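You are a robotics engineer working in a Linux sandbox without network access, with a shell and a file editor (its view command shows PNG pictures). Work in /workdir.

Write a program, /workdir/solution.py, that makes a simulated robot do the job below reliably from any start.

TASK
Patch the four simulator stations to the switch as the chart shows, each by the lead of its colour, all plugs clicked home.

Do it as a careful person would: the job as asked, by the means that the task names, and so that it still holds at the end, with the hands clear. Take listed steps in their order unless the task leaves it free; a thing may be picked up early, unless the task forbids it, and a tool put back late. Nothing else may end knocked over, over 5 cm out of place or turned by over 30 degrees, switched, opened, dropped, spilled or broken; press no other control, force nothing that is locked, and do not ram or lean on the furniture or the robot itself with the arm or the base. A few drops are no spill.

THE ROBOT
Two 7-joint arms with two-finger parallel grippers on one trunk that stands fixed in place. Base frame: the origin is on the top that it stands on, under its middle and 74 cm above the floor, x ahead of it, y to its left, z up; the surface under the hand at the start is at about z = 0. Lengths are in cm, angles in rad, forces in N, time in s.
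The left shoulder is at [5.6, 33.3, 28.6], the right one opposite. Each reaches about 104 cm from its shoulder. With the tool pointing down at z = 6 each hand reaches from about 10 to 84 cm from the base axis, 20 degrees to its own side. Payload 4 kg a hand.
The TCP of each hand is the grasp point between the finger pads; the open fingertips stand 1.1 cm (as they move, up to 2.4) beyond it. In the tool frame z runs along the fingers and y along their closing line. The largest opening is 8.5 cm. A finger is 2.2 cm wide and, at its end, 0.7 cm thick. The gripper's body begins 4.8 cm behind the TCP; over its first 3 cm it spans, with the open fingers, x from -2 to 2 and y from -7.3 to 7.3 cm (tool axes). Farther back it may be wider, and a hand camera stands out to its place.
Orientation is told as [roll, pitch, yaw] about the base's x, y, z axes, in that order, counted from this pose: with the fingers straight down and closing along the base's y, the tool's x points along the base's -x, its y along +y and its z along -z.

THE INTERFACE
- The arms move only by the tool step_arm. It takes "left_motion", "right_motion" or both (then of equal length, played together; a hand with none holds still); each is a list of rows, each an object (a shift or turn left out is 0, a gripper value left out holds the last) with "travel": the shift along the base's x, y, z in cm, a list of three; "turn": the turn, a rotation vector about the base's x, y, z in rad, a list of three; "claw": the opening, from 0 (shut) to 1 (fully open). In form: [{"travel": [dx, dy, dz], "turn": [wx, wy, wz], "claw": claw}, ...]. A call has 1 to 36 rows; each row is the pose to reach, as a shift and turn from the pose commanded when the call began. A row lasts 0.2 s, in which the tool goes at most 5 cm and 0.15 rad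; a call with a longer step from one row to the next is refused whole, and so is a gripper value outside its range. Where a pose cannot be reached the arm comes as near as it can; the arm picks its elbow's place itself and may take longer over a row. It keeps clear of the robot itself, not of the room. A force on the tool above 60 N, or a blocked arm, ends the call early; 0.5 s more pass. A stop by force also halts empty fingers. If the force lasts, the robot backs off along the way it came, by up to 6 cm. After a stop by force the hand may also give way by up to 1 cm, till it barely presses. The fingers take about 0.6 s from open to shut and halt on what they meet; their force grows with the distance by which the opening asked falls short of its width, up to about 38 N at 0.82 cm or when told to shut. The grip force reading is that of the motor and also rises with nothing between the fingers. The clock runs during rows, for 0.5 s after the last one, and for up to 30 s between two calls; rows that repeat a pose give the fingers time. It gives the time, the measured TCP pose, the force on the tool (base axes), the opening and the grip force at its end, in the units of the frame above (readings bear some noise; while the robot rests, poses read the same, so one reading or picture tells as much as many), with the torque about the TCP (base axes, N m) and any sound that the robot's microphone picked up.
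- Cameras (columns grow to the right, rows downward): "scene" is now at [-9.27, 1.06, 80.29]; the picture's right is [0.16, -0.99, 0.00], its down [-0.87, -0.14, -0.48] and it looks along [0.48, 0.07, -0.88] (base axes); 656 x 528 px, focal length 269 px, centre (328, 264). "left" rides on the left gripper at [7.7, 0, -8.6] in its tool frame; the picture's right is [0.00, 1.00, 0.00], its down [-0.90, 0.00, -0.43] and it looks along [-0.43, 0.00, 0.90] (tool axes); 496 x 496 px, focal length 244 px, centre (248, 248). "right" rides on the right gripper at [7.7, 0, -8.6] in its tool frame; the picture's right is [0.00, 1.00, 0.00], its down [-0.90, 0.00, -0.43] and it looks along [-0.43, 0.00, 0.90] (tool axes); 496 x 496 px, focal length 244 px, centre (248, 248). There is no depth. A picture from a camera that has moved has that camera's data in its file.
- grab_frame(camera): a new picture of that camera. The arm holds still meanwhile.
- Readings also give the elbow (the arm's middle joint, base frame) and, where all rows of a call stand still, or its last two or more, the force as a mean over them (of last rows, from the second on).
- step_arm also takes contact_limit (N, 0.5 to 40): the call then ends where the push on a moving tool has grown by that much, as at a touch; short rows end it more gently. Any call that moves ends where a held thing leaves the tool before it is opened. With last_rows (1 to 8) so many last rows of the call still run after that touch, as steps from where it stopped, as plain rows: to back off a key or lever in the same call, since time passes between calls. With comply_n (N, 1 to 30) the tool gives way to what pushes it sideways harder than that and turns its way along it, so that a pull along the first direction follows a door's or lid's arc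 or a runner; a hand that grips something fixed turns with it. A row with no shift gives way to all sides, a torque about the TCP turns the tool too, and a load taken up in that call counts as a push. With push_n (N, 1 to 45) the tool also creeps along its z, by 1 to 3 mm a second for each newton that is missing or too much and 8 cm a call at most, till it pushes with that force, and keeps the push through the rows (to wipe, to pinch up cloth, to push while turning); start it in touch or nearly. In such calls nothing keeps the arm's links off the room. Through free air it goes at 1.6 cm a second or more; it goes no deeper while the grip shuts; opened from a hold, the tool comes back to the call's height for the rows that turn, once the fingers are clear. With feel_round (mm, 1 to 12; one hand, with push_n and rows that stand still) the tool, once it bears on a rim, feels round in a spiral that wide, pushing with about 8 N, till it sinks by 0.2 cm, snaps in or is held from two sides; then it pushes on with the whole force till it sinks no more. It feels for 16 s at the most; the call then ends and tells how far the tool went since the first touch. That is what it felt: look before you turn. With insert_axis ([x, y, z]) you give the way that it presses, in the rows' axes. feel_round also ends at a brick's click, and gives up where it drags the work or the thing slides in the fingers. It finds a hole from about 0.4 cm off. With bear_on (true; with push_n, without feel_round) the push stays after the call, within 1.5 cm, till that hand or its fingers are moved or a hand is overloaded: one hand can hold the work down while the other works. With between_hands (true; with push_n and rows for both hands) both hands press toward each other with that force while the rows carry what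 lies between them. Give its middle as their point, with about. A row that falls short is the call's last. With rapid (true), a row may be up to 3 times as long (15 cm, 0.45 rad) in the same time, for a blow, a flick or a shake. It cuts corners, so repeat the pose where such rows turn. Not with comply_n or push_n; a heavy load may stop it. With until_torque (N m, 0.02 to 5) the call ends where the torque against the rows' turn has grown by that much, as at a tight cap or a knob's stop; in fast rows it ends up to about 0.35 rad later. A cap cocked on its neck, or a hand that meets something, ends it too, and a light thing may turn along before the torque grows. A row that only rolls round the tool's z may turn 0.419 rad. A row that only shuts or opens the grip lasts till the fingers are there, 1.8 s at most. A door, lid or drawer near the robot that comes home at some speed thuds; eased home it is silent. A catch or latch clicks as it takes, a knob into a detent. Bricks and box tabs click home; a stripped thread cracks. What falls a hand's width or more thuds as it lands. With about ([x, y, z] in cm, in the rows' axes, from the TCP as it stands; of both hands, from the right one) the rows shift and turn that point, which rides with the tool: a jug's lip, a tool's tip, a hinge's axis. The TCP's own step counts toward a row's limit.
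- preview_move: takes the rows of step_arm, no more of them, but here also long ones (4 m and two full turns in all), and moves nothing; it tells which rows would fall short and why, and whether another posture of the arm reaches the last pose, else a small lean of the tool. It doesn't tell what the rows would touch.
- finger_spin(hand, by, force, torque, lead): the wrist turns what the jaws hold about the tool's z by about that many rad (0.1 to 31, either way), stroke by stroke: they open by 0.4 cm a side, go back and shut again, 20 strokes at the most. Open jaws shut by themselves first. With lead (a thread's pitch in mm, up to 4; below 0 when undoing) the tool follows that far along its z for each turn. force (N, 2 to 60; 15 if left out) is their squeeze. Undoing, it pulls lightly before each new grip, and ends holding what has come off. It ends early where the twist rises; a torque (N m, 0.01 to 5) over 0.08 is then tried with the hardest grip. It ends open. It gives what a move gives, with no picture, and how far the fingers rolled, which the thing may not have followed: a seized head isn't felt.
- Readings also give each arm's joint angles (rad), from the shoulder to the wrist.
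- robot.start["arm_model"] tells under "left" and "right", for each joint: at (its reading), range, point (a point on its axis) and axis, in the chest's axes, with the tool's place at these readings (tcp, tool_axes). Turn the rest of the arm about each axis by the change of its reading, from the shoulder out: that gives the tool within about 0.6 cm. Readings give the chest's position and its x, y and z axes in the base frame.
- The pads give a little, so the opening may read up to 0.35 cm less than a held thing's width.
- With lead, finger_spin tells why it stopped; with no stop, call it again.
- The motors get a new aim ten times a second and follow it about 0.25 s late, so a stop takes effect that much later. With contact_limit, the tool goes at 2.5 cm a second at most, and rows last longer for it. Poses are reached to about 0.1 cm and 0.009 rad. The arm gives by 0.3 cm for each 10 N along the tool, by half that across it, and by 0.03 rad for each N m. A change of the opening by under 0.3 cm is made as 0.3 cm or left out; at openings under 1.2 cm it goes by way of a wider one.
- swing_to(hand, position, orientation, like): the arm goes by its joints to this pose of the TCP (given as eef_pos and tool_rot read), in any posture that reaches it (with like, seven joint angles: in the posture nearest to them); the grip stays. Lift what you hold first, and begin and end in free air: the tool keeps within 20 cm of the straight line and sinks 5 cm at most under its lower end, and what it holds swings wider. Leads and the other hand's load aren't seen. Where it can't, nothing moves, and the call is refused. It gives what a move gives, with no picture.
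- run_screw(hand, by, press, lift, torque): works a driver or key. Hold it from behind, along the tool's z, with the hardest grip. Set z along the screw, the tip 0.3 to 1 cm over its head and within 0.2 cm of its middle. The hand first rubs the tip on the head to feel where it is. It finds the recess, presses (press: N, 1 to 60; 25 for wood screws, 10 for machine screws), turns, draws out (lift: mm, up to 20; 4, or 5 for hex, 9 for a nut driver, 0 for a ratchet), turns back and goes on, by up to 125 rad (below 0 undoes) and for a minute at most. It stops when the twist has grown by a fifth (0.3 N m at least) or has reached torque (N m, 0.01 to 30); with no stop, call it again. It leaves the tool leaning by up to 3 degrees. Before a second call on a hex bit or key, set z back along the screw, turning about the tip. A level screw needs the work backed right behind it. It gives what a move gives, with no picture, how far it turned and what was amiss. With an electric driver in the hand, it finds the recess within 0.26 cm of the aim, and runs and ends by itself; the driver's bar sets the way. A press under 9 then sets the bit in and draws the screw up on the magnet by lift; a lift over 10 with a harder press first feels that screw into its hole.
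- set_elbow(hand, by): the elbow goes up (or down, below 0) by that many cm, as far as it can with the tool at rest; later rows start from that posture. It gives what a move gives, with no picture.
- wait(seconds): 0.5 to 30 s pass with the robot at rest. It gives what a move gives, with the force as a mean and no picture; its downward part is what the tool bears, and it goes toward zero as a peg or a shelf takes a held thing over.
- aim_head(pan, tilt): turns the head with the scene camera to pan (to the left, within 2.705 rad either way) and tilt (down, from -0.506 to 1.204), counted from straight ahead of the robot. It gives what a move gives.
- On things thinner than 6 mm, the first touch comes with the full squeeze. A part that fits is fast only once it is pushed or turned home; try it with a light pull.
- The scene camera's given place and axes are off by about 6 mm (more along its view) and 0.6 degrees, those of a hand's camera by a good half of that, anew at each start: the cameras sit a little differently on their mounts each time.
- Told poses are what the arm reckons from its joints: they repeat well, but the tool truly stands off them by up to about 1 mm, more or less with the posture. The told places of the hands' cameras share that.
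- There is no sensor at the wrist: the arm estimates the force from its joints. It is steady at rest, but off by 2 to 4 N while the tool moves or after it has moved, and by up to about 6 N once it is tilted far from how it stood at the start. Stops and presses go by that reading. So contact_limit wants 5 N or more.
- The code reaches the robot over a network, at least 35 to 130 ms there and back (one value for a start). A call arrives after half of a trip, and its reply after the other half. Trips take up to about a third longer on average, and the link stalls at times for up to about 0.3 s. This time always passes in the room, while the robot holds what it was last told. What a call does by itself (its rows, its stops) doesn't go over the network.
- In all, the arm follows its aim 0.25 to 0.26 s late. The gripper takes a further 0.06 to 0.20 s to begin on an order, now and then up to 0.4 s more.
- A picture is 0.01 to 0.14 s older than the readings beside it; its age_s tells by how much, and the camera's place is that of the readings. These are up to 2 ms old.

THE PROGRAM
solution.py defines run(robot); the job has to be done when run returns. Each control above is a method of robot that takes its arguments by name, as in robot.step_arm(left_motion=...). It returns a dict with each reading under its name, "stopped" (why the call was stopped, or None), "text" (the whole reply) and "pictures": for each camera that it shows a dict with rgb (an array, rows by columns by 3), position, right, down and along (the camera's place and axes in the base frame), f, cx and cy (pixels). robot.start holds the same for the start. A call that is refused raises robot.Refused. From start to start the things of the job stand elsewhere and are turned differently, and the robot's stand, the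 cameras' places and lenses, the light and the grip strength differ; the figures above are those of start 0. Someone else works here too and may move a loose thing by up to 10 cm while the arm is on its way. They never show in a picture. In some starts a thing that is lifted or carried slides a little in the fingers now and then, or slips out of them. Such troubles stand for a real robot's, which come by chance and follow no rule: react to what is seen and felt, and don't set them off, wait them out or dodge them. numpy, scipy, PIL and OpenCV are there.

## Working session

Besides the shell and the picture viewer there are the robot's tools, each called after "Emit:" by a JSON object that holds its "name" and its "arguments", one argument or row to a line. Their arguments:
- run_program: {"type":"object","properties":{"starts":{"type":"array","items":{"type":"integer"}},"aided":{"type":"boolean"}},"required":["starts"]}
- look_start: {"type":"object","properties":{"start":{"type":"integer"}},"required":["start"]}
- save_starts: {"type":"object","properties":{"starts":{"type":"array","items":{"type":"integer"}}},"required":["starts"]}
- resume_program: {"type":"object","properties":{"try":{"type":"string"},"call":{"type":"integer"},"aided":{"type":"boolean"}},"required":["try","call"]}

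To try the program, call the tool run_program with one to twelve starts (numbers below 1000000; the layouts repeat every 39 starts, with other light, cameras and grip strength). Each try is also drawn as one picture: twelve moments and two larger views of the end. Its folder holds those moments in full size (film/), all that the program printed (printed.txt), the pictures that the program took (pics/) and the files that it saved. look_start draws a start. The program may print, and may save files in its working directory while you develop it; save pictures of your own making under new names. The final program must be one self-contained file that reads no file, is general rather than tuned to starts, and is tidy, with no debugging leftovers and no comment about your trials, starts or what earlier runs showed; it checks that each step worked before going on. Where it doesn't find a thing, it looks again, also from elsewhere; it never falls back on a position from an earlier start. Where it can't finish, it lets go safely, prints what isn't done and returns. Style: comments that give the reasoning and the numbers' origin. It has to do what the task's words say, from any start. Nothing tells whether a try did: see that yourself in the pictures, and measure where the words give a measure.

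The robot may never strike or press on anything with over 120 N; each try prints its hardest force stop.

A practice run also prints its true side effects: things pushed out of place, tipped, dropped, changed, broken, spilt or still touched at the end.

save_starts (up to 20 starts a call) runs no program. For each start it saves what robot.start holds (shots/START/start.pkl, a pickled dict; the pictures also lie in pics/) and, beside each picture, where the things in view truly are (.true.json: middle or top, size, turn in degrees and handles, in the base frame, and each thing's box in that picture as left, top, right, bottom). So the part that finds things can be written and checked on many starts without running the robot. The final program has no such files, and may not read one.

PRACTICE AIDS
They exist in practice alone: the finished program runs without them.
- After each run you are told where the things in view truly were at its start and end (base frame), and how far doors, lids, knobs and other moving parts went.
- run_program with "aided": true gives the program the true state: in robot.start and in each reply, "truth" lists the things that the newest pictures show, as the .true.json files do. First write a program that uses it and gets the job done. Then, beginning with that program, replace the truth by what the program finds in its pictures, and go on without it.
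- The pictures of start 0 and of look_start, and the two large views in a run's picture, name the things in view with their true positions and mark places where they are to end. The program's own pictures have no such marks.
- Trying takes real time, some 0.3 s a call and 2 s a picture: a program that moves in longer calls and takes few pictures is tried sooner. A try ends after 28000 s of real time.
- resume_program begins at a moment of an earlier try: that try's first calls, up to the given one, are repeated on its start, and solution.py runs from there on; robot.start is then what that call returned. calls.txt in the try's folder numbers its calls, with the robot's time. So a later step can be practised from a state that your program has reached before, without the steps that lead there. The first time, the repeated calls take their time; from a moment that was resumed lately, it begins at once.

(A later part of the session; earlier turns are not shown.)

View /workdir/v/a.png

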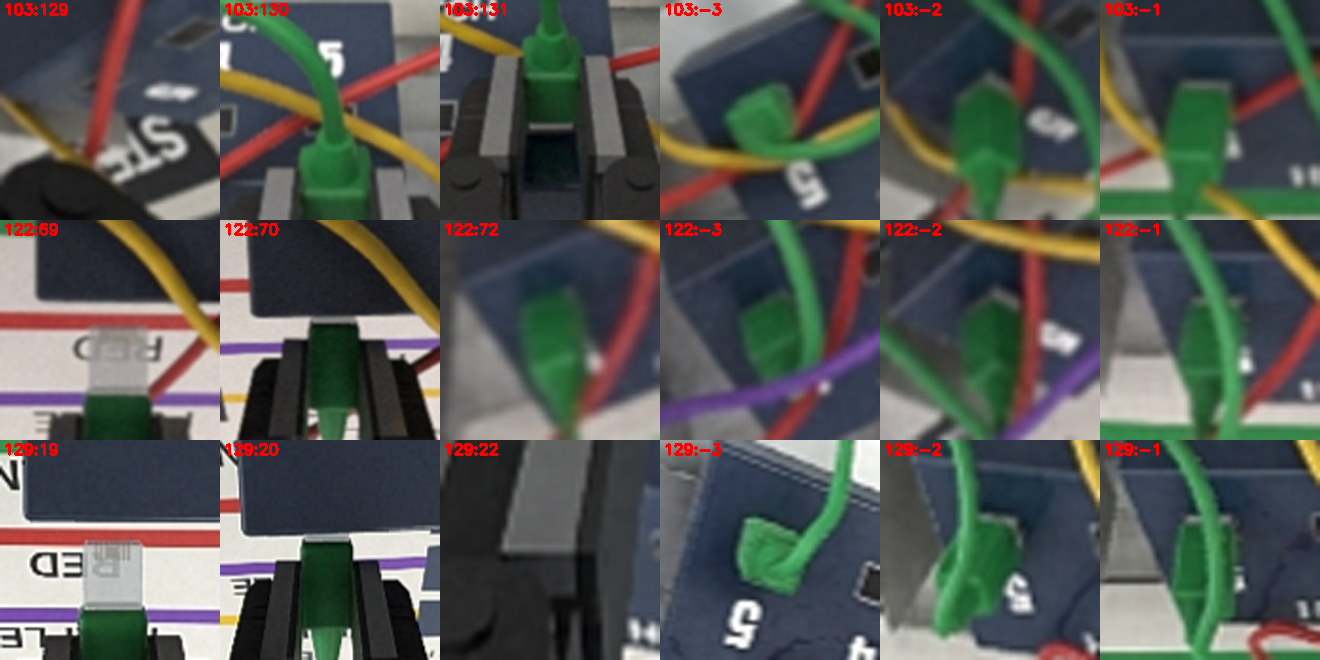

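```bash
cd /workdir; for s in 119 120 122 125 126 129 132 136 137 100 103 107; do echo -n "$s: "; grep -h "in_port" runs/042_start$s/log.txt | sed -E 's/.*in_port (.)\w+ ([0-9]) \[ *(\S+) +(\S+) +(\S+) *\] (\S+) .*/\1\2 \5 (\6)/' | tr '\n' ' '; echo; done; python tools/att.py 042 | cut -c1-190
```

```text
119: p8 0.12 (0.14/0.13) r5 0.11 (0.09/0.08) y6 0.07 (0.34/0.25) g7 0.17 (0.19/0.16) y0 0.12 (0.11/0.05) p1 0.19 (0.28/0.03) r2 0.1 (0.12/0.06) g4 0.2 (0.16/0.13) 
120: p8 0.33 (0.19/0.16) p8 0.26 (0.23/0.18) p8 0.42 (0.20/0.17) p8 0.07 (0.13/0.12) r5 0.16 (0.13/0.05) y6 -0. (0.15/0.10) g7 0.08 (0.20/0.20) y0 0.34 (0.24/0.18) p1 0.22 (0.25/0.03) r2 0.22 (0.15/0.07) g4 0.06 (0.24/0.18) 
122: p8 0.06 (0.21/0.13) r5 0.03 (0.09/0.03) y6 0.02 (0.18/0.07) g7 0.05 (0.24/0.15) y0 0.21 (0.24/0.21) p1 0.23 (0.22/0.05) r2 0.01 (0.15/0.12) g4 0.22 (0.31/0.18) 
125: p8 0.05 (0.18/0.12) r5 0.16 (0.23/0.18) y6 0.2 (0.28/0.22) g7 0.1 (0.27/0.20) y0 0.14 (0.11/0.04) p1 0.07 (0.25/0.04) r2 0.15 (0.13/0.09) g4 0.17 (0.29/0.20) 
126: y0 -0.02 (0.20/0.08) p1 -0.02 (0.26/0.08) r2 0.01 (0.22/0.10) g4 -0.04 (0.24/0.09) p8 0.09 (0.22/0.11) r5 0.2 (0.16/0.10) y6 0.18 (0.14/0.07) g7 0.15 (0.19/0.13) 
129: p8 0.05 (0.20/0.10) r5 0.07 (0.21/0.15) y6 0.07 (0.26/0.06) g7 0.07 (0.26/0.16) y0 0.08 (0.19/0.03) p1 0.05 (0.19/0.09) r2 -0.05 (0.31/0.22) g4 0.27 (0.21/0.07) 
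132: p8 0.07 (0.21/0.14) r5 0.09 (0.24/0.19) g7 0.02 (0.48/0.14) y0 0.01 (0.14/0.08) p1 0.23 (0.33/0.03) r2 0.12 (0.27/0.21) g4 0.21 (0.27/0.16) 
136: y0 0.11 (0.32/0.07) p1 -0. (0.30/0.20) r2 0.05 (0.10/0.06) g4 0.02 (0.28/0.15) p8 0.02 (0.51/0.15) r5 -0.13 (0.23/0.17) y6 -0.12 (0.45/0.10) g7 -0.06 (0.25/0.20) 
137: p8 0.1 (0.21/0.10) r5 0.19 (0.13/0.10) y6 0.11 (0.54/0.21) g7 0.08 (0.24/0.23) y0 0.06 (0.30/0.04) p1 0.03 (0.28/0.11) r2 0.02 (0.12/0.10) g4 -0.02 (0.29/0.16) 
100: p8 0.11 (0.17/0.11) r5 0.15 (0.17/0.09) y6 0.06 (0.07/0.05) g7 0.1 (0.24/0.22) y0 0.11 (0.08/0.05) p1 0.11 (0.13/0.04) r2 0.11 (0.10/0.07) g4 0.02 (0.12/0.05) 
103: p8 0.14 (0.20/0.11) r5 0.17 (0.24/0.11) g7 0.11 (0.28/0.20) y0 0.17 (0.17/0.14) p1 0.15 (0.25/0.08) r2 0.15 (0.18/0.07) g4 0.33 (0.27/0.09) 
107: p8 0.04 (0.20/0.13) r5 0.06 (0.13/0.09) y6 -0.08 (0.17/0.15) g7 0.05 (0.24/0.18) y0 0.1 (0.16/0.09) p1 0.05 (0.38/0.04) r2 0.04 (0.15/0.10) g4 0.14 (0.29/0.18) 
== 042_start100 [41.81, 15.96]
  92 v21 red (-6,16) h-98 p-0 r0 T? r70/0.26 p5F w1.49 ASKEW
 127 v26 red (-6,16) h-99 p-0 r0 T? r-62/0.26 p5F | (-6,16) h-99 p-0 r0 T? r80/0.26 spot(-15,22) w1.49 laid
 169 v31 red (-15,22) h-161 p-6 r-0 T? r54 p5F w1.40 CLASS
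 196 v36 red (-15,22) h-160 p-0 r-0 T? r62 p5F w1.40 OK
 259 v44 red (-11,15) h-143 p-14 r0 T? r46 p2F w1.40 NOSNAP OK
 366 v52 yel (-7,-1) h86 p1 r-4 T? r62 p6F w1.43 est(-0.2,0.1,1.1) sweep OK
 454 v62 yel (-12,-1) h124 p-3 r-2 T? r30 p0F w1.32 CLASS tug tug
 510 v67 yel (-16,-3) h149 p-0 r90 T? r46 p0R | (-16,-3) h149 p-0 r90 T? r80 spot(-22,-2) w1.32 SLIP
 626 v77 yel (2,31,z6.9) h112 p2 r12 T? r38/0.21 p0R | (2,31,z6.9) h112 p2 r12 T? r80/-0.13 spot(-15,29) w1.40 laid
 681 v83 yel (-13,27) h139 p0 r-180 T? r38/-0.13 p0F MET
 729 v89 yel (-13,27) h141 p-0 r-180 T? r38/-0.26 p0F w1.43 est(-0.8,0.4,1.2) sweep OK
 812 v98 gre (-20,18) h-88 p0 r0 T? r70 p4F ref w1.40 OK
 910 v106 gre (-24,18) h-159 p-0 r90 T? r54 p7R w1.27 OK
 986 v114 pur (-16,-6) h66 p-0 r-0 T? r80 spot(-18,1) w1.40 laid
1031 v118 pur (-26,-2) h112 p-0 r0 T? r38/0.41 p1F w1.51 est(-0.3,-0.7,1.0) sweep est(-0.7,0.1,0.8) finds_port-short
1150 v127 pur (-25,2,z1.1) h-176 p-11 r0 T? r30 p1F w1.40 est(-0.9,-0.0,0.9) sweep est(-1.5,-0.0,0.8) OFFPORT
1267 v136 pur (-25,3) h-146 p-14 r-180 T? r24 p1F w1.40 OK
1345 v144 pur (-23,13) h-166 p-0 r90 T? r38 p8R w1.27 LEFT
1412 v150 pur (-8,-1) h-102 p-0 r90 T? r62 p8R w1.32 OK
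1499 v161 inspect filled [0, 1, 2, 4, 5, 6, 7, 8] latches 8 (2.2s)
== 042_start103 [41.85, 10.85]
  64 v15 red (-8,10) h-99 p-0 r0 T? r62 p2F w1.41 OK
 133 v23 red (-13,11) h-124 p-0 r90 T? l38 p5R
 161 v26 red (-13,11) h-124 p-0 r-0 T? l46 p5F w1.31 >p5R OK
 223 v34 yel (-7,2) h88 p0 r-0 T? l46/-0.13 p6F w1.44 OK
 317 v42 yel (-12,2) h122 p-0 r90 T? l-62 p0L w1.31 plug_in-touch
 388 v48 yel (-12,2) h121 p-6 r90 T? l62 p0L w1.31 plug_in-touch
 466 v54 yel (-12,2) h122 p-7 r90 T? l70 p0L w1.31 plug_in-touch
 527 v60 yel (-12,2) h124 p-9 r90 T? l70 p0L | (-12,2) h124 p-9 r90 T? l80 spot(-12,10) w1.28 lay_down-touch
 668 v73 yel (-14,0) h108 p-6 r90 T? l-62 p0L w1.28 est(-0.1,0.4,0.9) sweep est(0.1,0.3,0.9) OFFPORT
 808 v84 yel tug
 869 v92 yel (-14,1) h75 p0 r90 T? l62 p0L w1.41 CLASS
 971 v105 yel (-16,-5) h104 p3 r-4 T? l70 p0L | (-16,-5) h104 p3 r-4 T? l100 spot(-25,-4) w1.47 ASKEW
1030 v110 yel (-16,-5) h105 p3 r-2 T? l70 p0L | (-16,-5) h105 p3 r-2 T? l100 spot(-25,-4) w1.44 laid
1085 v115 yel (-25,-4) h134 p-0 r0 T? r30 p0F
1118 v118 yel (-25,-4) h134 p-0 r-0 T? r30 p0F w1.41 OK
1198 v126 gre (-13,18) h-72 p-0 r0 T? r-62 p4F w1.41 OK
1270 v134 gre (-18,16) h-151 p-0 r90 T? r54 p7R w1.28 OK
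1362 v142 pur (-21,9) h105 p-0 r-0 T? r46 p1F w1.41 OK
1425 v150 pur (-25,8) h-179 p-0 r90 T? r30 p8R w1.41 >p8F est(-0.4,0.1,0.6) OK
1517 v162 inspect filled [0, 1, 2, 4, 5, 6, 7, 8] latches 8 (1.6s)
== 042_start107 [41.67, 16.05]
  94 v18 red (-7,18) h-68 p0 r0 T? r-62 p5F w1.39 OK
 154 v26 red (-11,15,z1.2) h-138 p-14 r24 T? l38/0.40 p2L | (-11,15,z1.2) h-138 p-14 r24 T? r80/0.40 spot(-15,12)
 177 v28 red (-11,15,z1.3) h-138 p-15 r21 T? l46/0.29 p2L w1.45 CLASS
 223 v32 red (-11,15,z1.4) h-138 p-16 r23 T? l30/0.39 p2B | (-11,15,z1.4) h-138 p-16 r23 T? l80/0.12 spot(-15,8) w1.45 laid
 284 v37 red (-15,8) h-133 p-2 r11 T? r-48/0.18 p2F
 313 v40 red (-15,8) h-134 p-0 r0 T? r-48 p2F w1.45 OK
 407 v48 yel (-7,-1) h102 p0 r-0 T? r54/-0.13 p6F w1.45 OK
 476 v56 yel (-12,-2) h129 p-0 r0 T? r30/-0.26 p0F w1.33 CLASS
 534 v61 yel (-12,-2) h128 p-0 r90 T? l-62 p0L | (-12,-2) h128 p-0 r90 T? r80 spot(-11,5)
 566 v64 yel (-12,-2) h127 p-0 r90 T? l-62 p0L w1.33 OK
 654 v72 gre (-19,15) h-78 p-0 r0 T? r70 p4F
 681 v75 gre (-19,15) h-78 p-0 r0 T? r70 p4F w1.39 OK
 756 v82 gre (-23,15) h-151 p-0 r90 T? r46 p7R w1.28 OK
 830 v90 pur (-20,2) h81 p0 r-0 T? l30 p1B | (-24,3) h81 p0 r-0 T? r80 spot(-29,1) w1.39 laid
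 878 v94 pur (-20,2) h80 p-0 r90 T? l30 p1L | (-29,1) h107 p-0 r-0 T? r62/0.26 spot(-29,8)
 907 v97 pur (-20,2) h81 p-0 r90 T? l30 p1L | (-29,1) h107 p0 r-180 T? l62 spot(-26,19) w1.39 CLASS
 977 v102 pur (-29,1) h107 p0 r90 T? l30 p1L | (-20,2) h80 p0 r180 T? l80 spot(-22,12) w1.39 CLASS
1062 v107 pur (-20,2) h80 p0 r90 T? l24/0.13 p1L | (-29,2) h106 p-0 r-0 T? l62 spot(-26,19) w1.45 CLASS
1117 v112 pur (-29,2) h106 p-0 r-0 T? l30 p1B | (-29,2) h106 p-0 r-0 T? l62 spot(-26,19) w1.39 laid
1169 v116 pur (-25,19) h73 p-0 r-0 T? r38 p1F
1193 v119 pur (-25,19) h73 p0 r-180 T? r38 p1F w1.39 est(-0.3,-0.0,0.4) OK
1278 v129 pur (-5,5) h-70 p-0 r90 T? r38/0.26 p8R w1.51 CLASS
1334 v134 pur (-5,5) h-70 p0 r-180 T? r30/0.26 p8F | (-5,5) h-70 p0 r-180 T? r80/0.41 spot(-8,-2) w1.39 CLASS
1390 v139 pur (-5,5) h-71 p2 r16 T? r30/0.27 p8F | (-5,5) h-71 p2 r16 T? r80/0.41 spot(-8,-2) w1.39 CLASS
1459 v144 pur (-5,5) h-72 p2 r15 T? l70/0.26 p8F | (-5,5) h-72 p2 r15 T? r80/0.41 spot(-11,5) w1.51 laid
1513 v149 pur (-11,4) h-102 p-0 r0 T? l54 p8F
1538 v152 pur (-11,4) h-102 p-0 r0 T? l54 p8F w1.39 OK
1614 v163 inspect filled [0, 1, 2, 4, 5, 6, 7, 8] latches 8 (1.7s)
== 042_start119 [36.66, 11.06]
  71 v15 gre (-22,14) h-134 p-0 r0 T? r54 p4F w1.33 CLASS
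 106 v20 gre (-18,11) h-113 p-0 r0 T? r62 p4F w1.33 CLASS
 138 v25 gre (-22,14) h-133 p-0 r0 T? r70 p4F w1.29 CLASS
 172 v30 gre (-18,11) h-113 p-0 r0 T? r-62 p4F w1.33 >p4R OK
 233 v37 gre (-23,14) h-147 p0 r90 T? r38 p7R ref ref w1.41 >p7F OK
 336 v45 red (-10,13) h-84 p0 r0 T? r54 p5F | (-8,16) h-97 p0 r-0 T? r80 spot(-15,17) w1.41 laid
 388 v50 red (-15,17) h-134 p-6 r0 T? r54 p5F w1.41 CLASS
 432 v55 red (-15,17) h-135 p-1 r0 T? l38 p5F
 457 v57 red (-15,17) h-134 p-8 r0 T? l38 p5F w1.41 OK
 523 v64 red (-12,8) h-141 p-14 r-0 T? r54 p2F
 552 v67 red (-12,8) h-141 p-12 r0 T? r54 p2F w1.41 OK
 617 v75 yel (-9,0) h58 p0 r0 T? l38 p6F
 642 v78 yel (-9,0) h58 p0 r0 T? l38 p6F w1.41 OK
 732 v86 yel (-12,3) h105 p-0 r-0 T? r30 p0F
 763 v89 yel (-12,3) h104 p-0 r-0 T? r30 p0F w1.41 OK
 865 v97 pur (-18,-4) h87 p-0 r-0 T? r70/0.26 p1F | (-22,-4) h88 p-0 r-0 T? r80/0.13 spot(-22,7) w1.52 ASKEW
 902 v102 pur (-22,-4) h88 p-0 r-0 T? r70/0.41 p1F | (-22,-4) h88 p-0 r-0 T? r80/0.13 spot(-22,7) w1.55 ASKEW
 946 v107 pur (-18,-4) h85 p-0 r-0 T? r70/0.26 p1F | (-22,-4) h85 p-0 r-0 T? r100 spot(-22,7) w1.41 laid
 991 v112 pur (-14,2) h57 p-0 r-0 T? r70 p1F w1.41 OK
1072 v121 pur (-13,38) h110 p21 r-1 T? l54 p8F
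1097 v124 pur (-13,37) h98 p-0 r-0 T? l24 p8F w1.41 OK
1224 v135 inspect filled [0, 1, 2, 4, 5, 6, 7, 8] latches 8 (1.9s)
== 042_start120 [36.59, 11.09]
  66 v15 red (-7,13) h-102 p0 r0 T? r70/0.13 p2F w1.44 OK
 127 v23 red (-12,14) h-129 p-0 r0 T? l38/0.13 p5F
 149 v25 red (-12,14) h-126 p-12 r90 T? l38 p5R w1.32 OK
 218 v33 yel (-6,-3) h95 p-0 r0 T? l46/-0.26 p6F MET
 270 v38 yel (-6,-3) h91 p-6 r0 T? l46/-0.13 p6F | (-6,-3) h91 p-6 r0 T? l80/-0.13 spot(-8,7) MET
 315 v43 yel (-6,-3) h91 p-6 r0 T? l38/-0.26 p6F | (-6,-3) h91 p-6 r0 T? l80/-0.13 spot(-8,7) MET
 354 v48 yel (-6,-3) h90 p-6 r0 T? l-48/-0.13 p6F | (-6,-3) h90 p-6 r0 T? l80/-0.13 spot(-8,7) MET
 400 v53 yel (-8,-6) h87 p-0 r0 T? l54 p6F | (-8,-6) h87 p-0 r0 T? l62 spot(-12,3) w1.40 OK
 469 v61 yel (-5,-3) h99 p-5 r0 T? l-54/-0.41 p0R | (-5,-3) h99 p-5 r0 T? l80/-0.41 spot(-12,3) w1.52 laid
 538 v66 yel (-11,3) h124 p-0 r90 T? l-62 p0L w1.32 OK
 629 v74 gre (-16,20) h-84 p0 r0 T? r70 p4F
 652 v77 gre (-16,20) h-84 p-0 r0 T? r70 p4F w1.40 OK
 736 v85 gre (-21,19) h-164 p-0 r90 T? r38 p7R w1.32 OK
 816 v92 pur (-17,-1) h119 p0 r-0 T? r24 p1F w1.40 OK
 897 v100 pur (-25,2) h-161 p-0 r0 T? l54 p8F
 931 v103 pur (-25,2) h-162 p-0 r90 T? l54 p8F w1.40 NOSNAP push_from_behind-short
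1021 v111 pur (0,-13,z7.8) h-131 p-82 r-29 T? l24 p8F w1.48 onward_route-touch tug tug tug tug
1068 v116 pur (-0,-13,z7.8) h-90 p-90 r95 T? l46 p8F w1.44 plug_in-touch
1109 v121 pur (0,-13,z7.9) h-101 p-90 r78 T? l62 p8F w1.40 OK
1182 v132 inspect filled [0, 1, 2, 4, 5, 6, 7, 8] latches 8 (1.5s)
== 042_start122 [36.66, 11.03]
  85 v18 red (-8,17) h-105 p-0 r0 T? r70 p2F w1.40 OK
 159 v26 red (-13,19) h-136 p-0 r90 T? l46 p5R
 193 v28 red (-13,18) h-135 p-0 r90 T? l46 p5R w1.32 OK
 272 v36 yel (-7,4) h74 p-0 r0 T? l38 p6F w1.40 OK
 360 v44 yel (-14,6) h100 p0 r-0 T? l70 p0L w1.40 CLASS
 418 v49 yel (-14,6) h104 p-0 r-0 T? r38 p0F | (-14,6) h104 p-0 r-0 T? l80 spot(-22,7) w1.40 laid
 469 v54 yel (-22,7) h142 p0 r0 T? r30 p0F
 500 v57 yel (-22,7) h142 p-0 r-0 T? r30 p0F w1.40 OK back_away-short
 586 v65 gre (-21,21) h-110 p-0 r0 T? r70 p4F w1.40 OK
 651 v73 gre (-17,17) h-155 p-0 r90 T? l46 p7F
 698 v76 gre (-17,17) h-155 p-0 r90 T? l46 p7F w1.32 CLASS
 743 v81 gre (-17,17) h-154 p-0 r90 T? r46 p7R | (-17,17) h-154 p-0 r90 T? l100/-0.26 spot(-18,10)
 784 v84 gre (-17,17) h-155 p-0 r90 T? r46 p7R w1.28 CLASS
 837 v89 gre (-17,17) h-155 p-0 r90 T? r46 p7R | (-17,17) h-155 p-0 r90 T? r80 spot(-18,10) w1.32 laid
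 885 v94 gre (-18,10) h-149 p-0 r90 T? r54 p7R w1.28 OK
 969 v102 pur (-9,-2) h89 p0 r-0 T? r70 p1F w1.40 OK
1057 v110 pur (-7,9) h-103 p-0 r0 T? r62/0.13 p8R | (-7,9) h-103 p-0 r0 T? r80/0.13 spot(-11,10) w1.36 SLIP
1106 v115 pur (-16,14) h-147 p-0 r90 T? r54 p8R w1.32 OK
1192 v126 inspect filled [0, 1, 2, 4, 5, 6, 7, 8] latches 8 (2.1s)
== 042_start125 [41.54, 15.99]
  87 v17 red (-6,19) h-93 p-0 r0 T? r-62/0.26 p5F | (-6,19) h-93 p-0 r0 T? r80/0.13 spot(-15,29) w1.44 laid
 144 v22 red (-10,20) h-105 p-10 r90 T? r-62 p2R grip-short
 175 v27 red (-15,29) h178 p-0 r-0 T? r54/-0.13 p5F w1.44 OK
 233 v34 red (-8,27) h-141 p-9 r0 T? l54 p2L | (-8,27) h-141 p-9 r0 T? r80 spot(-11,22)
 267 v37 red (-8,27) h-140 p0 r0 T? l-62/0.13 p2L w1.41 CLASS
 326 v42 red (-8,27) h-141 p0 r0 T? l80 spot(-11,22) w1.41 lay_down-touch
 387 v47 red (-8,27) h-143 p-14 r0 T? l62 spot(-11,22) w1.41 laid
 447 v52 red (-11,22) h-132 p-9 r0 T? l30/0.40 p2B | (-11,22) h-132 p-9 r0 T? l100/-0.13 spot(-12,15) w1.48 laid
 495 v56 red (-12,15,z1.1) h-110 p-20 r-180 T? r46 p2F
 520 v59 red (-12,15) h-114 p-9 r180 T? l24 p2B | (-12,15) h-114 p-9 r180 T? r80 spot(-18,12) w1.41 est(0.8,0.1,1.0) sweep est(-0.3,-0.5,0.8) SLIP
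 663 v69 red (-10,16,z1.5) h174 p-25 r1 T? r38 p2F
 696 v72 red (-10,16,z1.6) h174 p-26 r-3 T? r38 p2F w1.41 OK
 764 v80 yel (-8,3) h92 p-0 r-0 T? r62 p6F w1.41 OK
 831 v88 yel (-12,3) h116 p-3 r28 T? r30/-0.13 p0F w1.94 ASKEW
 891 v93 yel (-12,3) h117 p-3 r29 T? r24/-0.13 p0F | (-12,3) h117 p-3 r29 T? r80/0.41 spot(-18,5) w1.33 laid
 947 v98 yel (-19,5) h137 p-0 r90 T? l-62 p0L
 973 v101 yel (-18,5) h138 p-1 r90 T? l-62 p0L w1.29 OK
1061 v109 gre (-16,17) h-71 p0 r0 T? r-62 p4F
1090 v112 gre (-16,17) h-71 p0 r0 T? r-62 p4F w1.41 OK
1163 v120 gre (-20,16) h-145 p-0 r90 T? r54 p7R w1.33 OK
1237 v128 pur (-10,11) h100 p0 r-0 T? r30 p1F w1.41 OK
1317 v136 pur (-17,17) h-168 p-0 r-0 T? l54 p8F
1341 v139 pur (-17,17) h-168 p-0 r90 T? l54 p8F w1.41 OK
1438 v150 inspect filled [0, 1, 2, 4, 5, 6, 7, 8] latches 8 (1.6s)
== 042_start126 [41.68, 15.83]
  78 v15 red (-6,19) h-93 p-0 r0 T? r70/0.26 p5F w1.49 ASKEW
 123 v20 red (-6,19) h-93 p0 r0 T? l30/0.41 p5F | (-6,19) h-93 p0 r0 T? r80/0.26 spot(-15,22)
 154 v23 red (-6,19) h-94 p-0 r0 T? l30/0.41 p5F | (-6,19) h-94 p-0 r0 T? l80/0.13 spot(-18,11) w1.43 laid
 198 v28 red (-18,13) h-136 p-8 r-0 T? l30 p5F w1.40 OK
 258 v36 red (-12,16) h-156 p-13 r-0 T? l38 p2L w1.40 CLASS
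 317 v41 red (-12,16) h-156 p-13 r0 T? r46 p2F | (-12,16) h-156 p-13 r0 T? l80 spot(-18,15)
 343 v44 red (-12,16) h-154 p-13 r0 T? r46 p2F w1.40 OK
 409 v52 gre (-9,27) h-94 p-0 r0 T? l24 p4F | (-9,27) h-94 p-0 r0 T? r80 spot(-8,22)
 449 v55 gre (-9,28) h-96 p-0 r0 T? l24 p4F w1.40 est(-0.3,0.1,0.5) OK
 524 v63 gre (-15,28) h-157 p-0 r90 T? l46 p7F w1.32 CLASS
 580 v68 gre (-14,28) h-158 p0 r90 T? l30/0.41 p7R | (-14,28) h-158 p0 r90 T? l62 spot(-15,22) w1.32 laid
 633 v73 gre (-15,22) h-140 p-0 r90 T? l38 p7R w1.32 OK back_away-short
 733 v81 pur (-9,-1) h98 p-0 r-0 T? l-48 p8F w1.40 est(0.1,-0.4,0.5) OK
 797 v89 pur (-14,-1) h121 p-0 r-0 T? r30 p1F
 822 v92 pur (-14,-2) h121 p-1 r-9 T? r30/-0.16 p1F w1.40 OK
 913 v100 yel (-8,11) h71 p-0 r-0 T? r46 p6F w1.40 OK
 983 v108 yel (-12,12) h114 p-1 r90 T? l70 p0L
1013 v111 yel (-12,12) h112 p-2 r-8 T? r30/-0.14 p0F w1.32 CLASS
1076 v116 yel (-12,12) h115 p-2 r82 T? l-62/-0.14 p0L
1105 v119 yel (-12,12) h115 p-0 r90 T? l-62 p0L w1.32 est(-0.4,-0.1,0.5) OK
1207 v130 inspect filled [0, 1, 2, 4, 5, 6, 7, 8] latches 8 (1.9s)
== 042_start129 [41.79, 11.12]
  70 v15 gre (-19,16) h-119 p-0 r0 T? r70 p4F w1.40 OK
 130 v23 gre (-15,13) h-147 p-0 r90 T? r54 p7R w1.32 OK
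 213 v31 red (-6,9) h-89 p-0 r-0 T? r-48/0.26 p5F w1.48 ASKEW
 264 v36 red (-6,8) h-85 p-0 r0 T? r46/0.26 p5F w1.52 est(-0.2,-0.1,0.2) NOSNAP OK
 385 v44 red (-10,7,z1.3) h39 p-12 r0 T? r54 p2F w1.40 est(0.8,0.1,-0.1) NOSNAP NOCLICK
 488 v52 red (-6,6) h-142 p16 r0 T? r80/0.39 spot(-11,17) w1.48 tug tug tug tug laid
 555 v57 red (-11,17) h157 p2 r-9 T? r62/-0.16 p2F w1.36 CLASS
 603 v62 red (-11,17) h159 p2 r88 T? l62 p2L
 628 v65 red (-11,18) h160 p-0 r90 T? l54 p2L w1.32 OK
 713 v73 yel (-7,1) h106 p-0 r-0 T? l46/-0.26 p6F w1.44 OK
 781 v81 yel (-12,-1) h123 p-1 r-3 T? r30 p0F
 815 v84 yel (-12,-1) h123 p-0 r-0 T? r30/-0.13 p0F w1.32 CLASS
 862 v89 yel (-12,-1) h123 p-0 r90 T? l62 p0L | (-12,-1) h123 p-0 r90 T? r80 spot(-19,3)
 898 v92 yel (-12,-1) h124 p-0 r90 T? l-62 p0L w1.28 OK
 984 v100 pur (-16,-6) h119 p-0 r-0 T? r38 p1F
1012 v103 pur (-16,-6) h118 p-0 r-0 T? r38 p1F w1.40 OK
1081 v111 pur (-25,-3) h-147 p0 r90 T? r30 p8R w1.40 >p8F OK
1187 v122 inspect filled [0, 1, 2, 4, 5, 6, 7, 8] latches 8 (2.1s)
== 042_start132 [36.62, 11.03]
  74 v16 red (-8,12) h-87 p0 r-0 T? r-62 p2F w1.39 OK
 138 v24 red (-13,13) h-126 p-0 r0 T? l38 p5F
 162 v26 red (-13,13) h-124 p-10 r90 T? l38 p5R w1.29 OK
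 226 v34 yel (-6,1) h96 p-0 r0 T? l46/-0.26 p6F w1.49 OK
 309 v42 yel (-11,0) h117 p-0 r90 T? l62 p0L w1.32 OK
 406 v50 gre (-14,18) h-73 p0 r-0 T? r70 p4F
 437 v53 gre (-14,18) h-72 p0 r0 T? r70 p4F w1.39 OK
 512 v61 gre (-5,15) h107 p-0 r90 T? r62/-0.41 p7R | (-5,15) h107 p-0 r90 T? r80/-0.41 spot(-12,14) w1.35 NOSNAP OK
 627 v70 pur (-21,4) h83 p-0 r-0 T? r70 p1F | (-25,4) h84 p-0 r-0 T? r80 spot(-15,-0) w1.39 CLASS
 671 v75 pur (-25,4) h84 p-0 r-0 T? r70/0.13 p1F | (-25,4) h84 p-0 r-0 T? r80 spot(-15,-0) w1.45 OK
 759 v83 pur (-13,12) h-113 p-0 r0 T? l24 p8F
 789 v86 pur (-12,12) h-114 p-0 r90 T? l24 p8R w1.29 OK
 889 v97 inspect filled [0, 1, 2, 4, 5, 6, 7, 8] latches 8 (1.5s)
== 042_start136 [41.74, 10.85]
  75 v15 red (-7,16) h-102 p-0 r0 T? r70 p2F MET
 116 v20 red (-7,16) h-102 p-0 r0 T? r70 p2F | (-7,16) h-102 p-0 r0 T? r80 spot(-11,7) w1.40 laid
 170 v25 red (-11,7) h-111 p-0 r0 T? r62 p2F w1.40 OK
 235 v33 red (-16,11) h-121 p-0 r0 T? l38 p5F
 257 v36 red (-16,11) h-121 p-0 r0 T? l38 p5F MET
 293 v41 red (-16,11) h-121 p-0 r0 T? l46 p5F MET
 326 v46 red (-16,11) h-122 p-0 r0 T? l30 p5F MET
 365 v51 red (-16,11) h-122 p-0 r0 T? l24 p5F | (-16,11) h-122 p-0 r0 T? l80 spot(-11,7) MET
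 478 v64 red (-12,6) h-114 p-0 r90 T? l38 p5R w1.40 >p5F OK
 549 v71 gre (-20,12) h-142 p-0 r-0 T? r62 p4F
 576 v74 gre (-19,11) h-141 p-0 r0 T? r54 p4F w1.40 OK
 636 v81 gre (-23,14) h-158 p-0 r90 T? r46 p7R w1.40 >p7F OK
 725 v89 pur (-16,-4) h121 p-0 r-0 T? l54 p8F
 750 v92 pur (-20,-5) h114 p-0 r-0 T? l54 p8F w1.40 OK
 819 v100 pur (-15,-5) h131 p-5 r-0 T? r46 p1F
 852 v103 pur (-15,-5) h134 p-0 r-0 T? r38 p1F w1.40 OK
 954 v111 yel (-8,12,z1.4) h124 p-16 r0 T? r46/-0.12 p6F w1.32 CLASS
 999 v116 yel (-13,3) h146 p-0 r-0 T? r54 p6F | (-13,3) h146 p-0 r-0 T? r80 spot(-18,3) w1.40 OK
1094 v124 yel (-8,13,z1.4) h120 p-17 r0 T? r38/-0.12 p0F w1.32 CLASS
1144 v129 yel (-8,13,z1.5) h120 p-16 r103 T? l54/0.21 p0L
1170 v132 yel (-8,13,z1.4) h121 p-16 r103 T? l62/0.22 p0L MET
1232 v137 yel (-8,13,z1.3) h121 p-15 r90 T? l54 p0L w1.32 LEFT
1291 v142 yel (-8,12,z1.4) h124 p-17 r107 T? l70/0.25 p0L | (-8,12,z1.4) h124 p-17 r107 T? l80/0.25 spot(-15,10) MET
1424 v155 yel (-13,4) h179 p-17 r-0 T? r38 p0F
1452 v158 yel (-13,4) h-179 p-16 r0 T? r38 p0F w1.40 OK
1560 v169 inspect filled [0, 1, 2, 4, 5, 6, 7, 8] latches 8 (1.8s)
== 042_start137 [41.74, 16.02]
  69 v15 red (-8,18) h-85 p-0 r0 T? r70 p5F w1.40 OK
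 128 v23 red (-12,16,z1.2) h-146 p-16 r90 T? l38 p2L
 156 v26 red (-12,16,z1.2) h-147 p-14 r13 T? l46/0.22 p2L w1.44 CLASS
 210 v31 red (-12,16,z1.1) h-147 p-13 r0 T? r46 p2F | (-12,16,z1.1) h-147 p-13 r0 T? l80 spot(-15,26)
 232 v34 red (-12,16,z1.2) h-147 p-13 r0 T? r46 p2F w1.40 OK
 295 v42 yel (-6,7) h89 p-0 r0 T? r62/-0.26 p6F w1.56 ASKEW
 341 v47 yel (-6,7) h90 p-0 r-0 T? r46/-0.26 p6F w1.60 OK
 411 v55 yel (-11,7) h113 p-0 r-0 T? r30/-0.13 p0F w1.28 CLASS
 460 v60 yel (-11,7) h115 p-0 r90 T? l70 p0L
 494 v63 yel (-11,7) h115 p-0 r90 T? l-62 p0L w1.32 OK
 582 v71 gre (-16,15) h-69 p-0 r0 T? r62 p4F
 611 v74 gre (-16,15) h-68 p0 r0 T? r-62 p4F w1.40 OK
 688 v82 gre (-20,13) h-140 p0 r90 T? r54 p7R w1.28 OK
 762 v90 pur (-19,2) h100 p-0 r-0 T? r38/0.26 p1F w1.52 ASKEW
 806 v95 pur (-23,1) h100 p-0 r-0 T? r38/0.41 p1F | (-23,1) h100 p-0 r-0 T? r80 spot(-25,5) w1.64 ASKEW
 848 v100 pur (-18,2) h100 p-0 r-0 T? r38/0.26 p1F | (-23,1) h101 p-0 r-0 T? r80 spot(-29,1) w1.40 laid
 892 v105 pur (-29,1) h124 p-0 r-0 T? r30/0.13 p1F w1.44 OK
 959 v113 pur (-20,13) h-173 p-0 r90 T? r38 p8R w1.28 OK
1063 v124 inspect filled [0, 1, 2, 4, 5, 6, 7, 8] latches 8 (2.1s)
```

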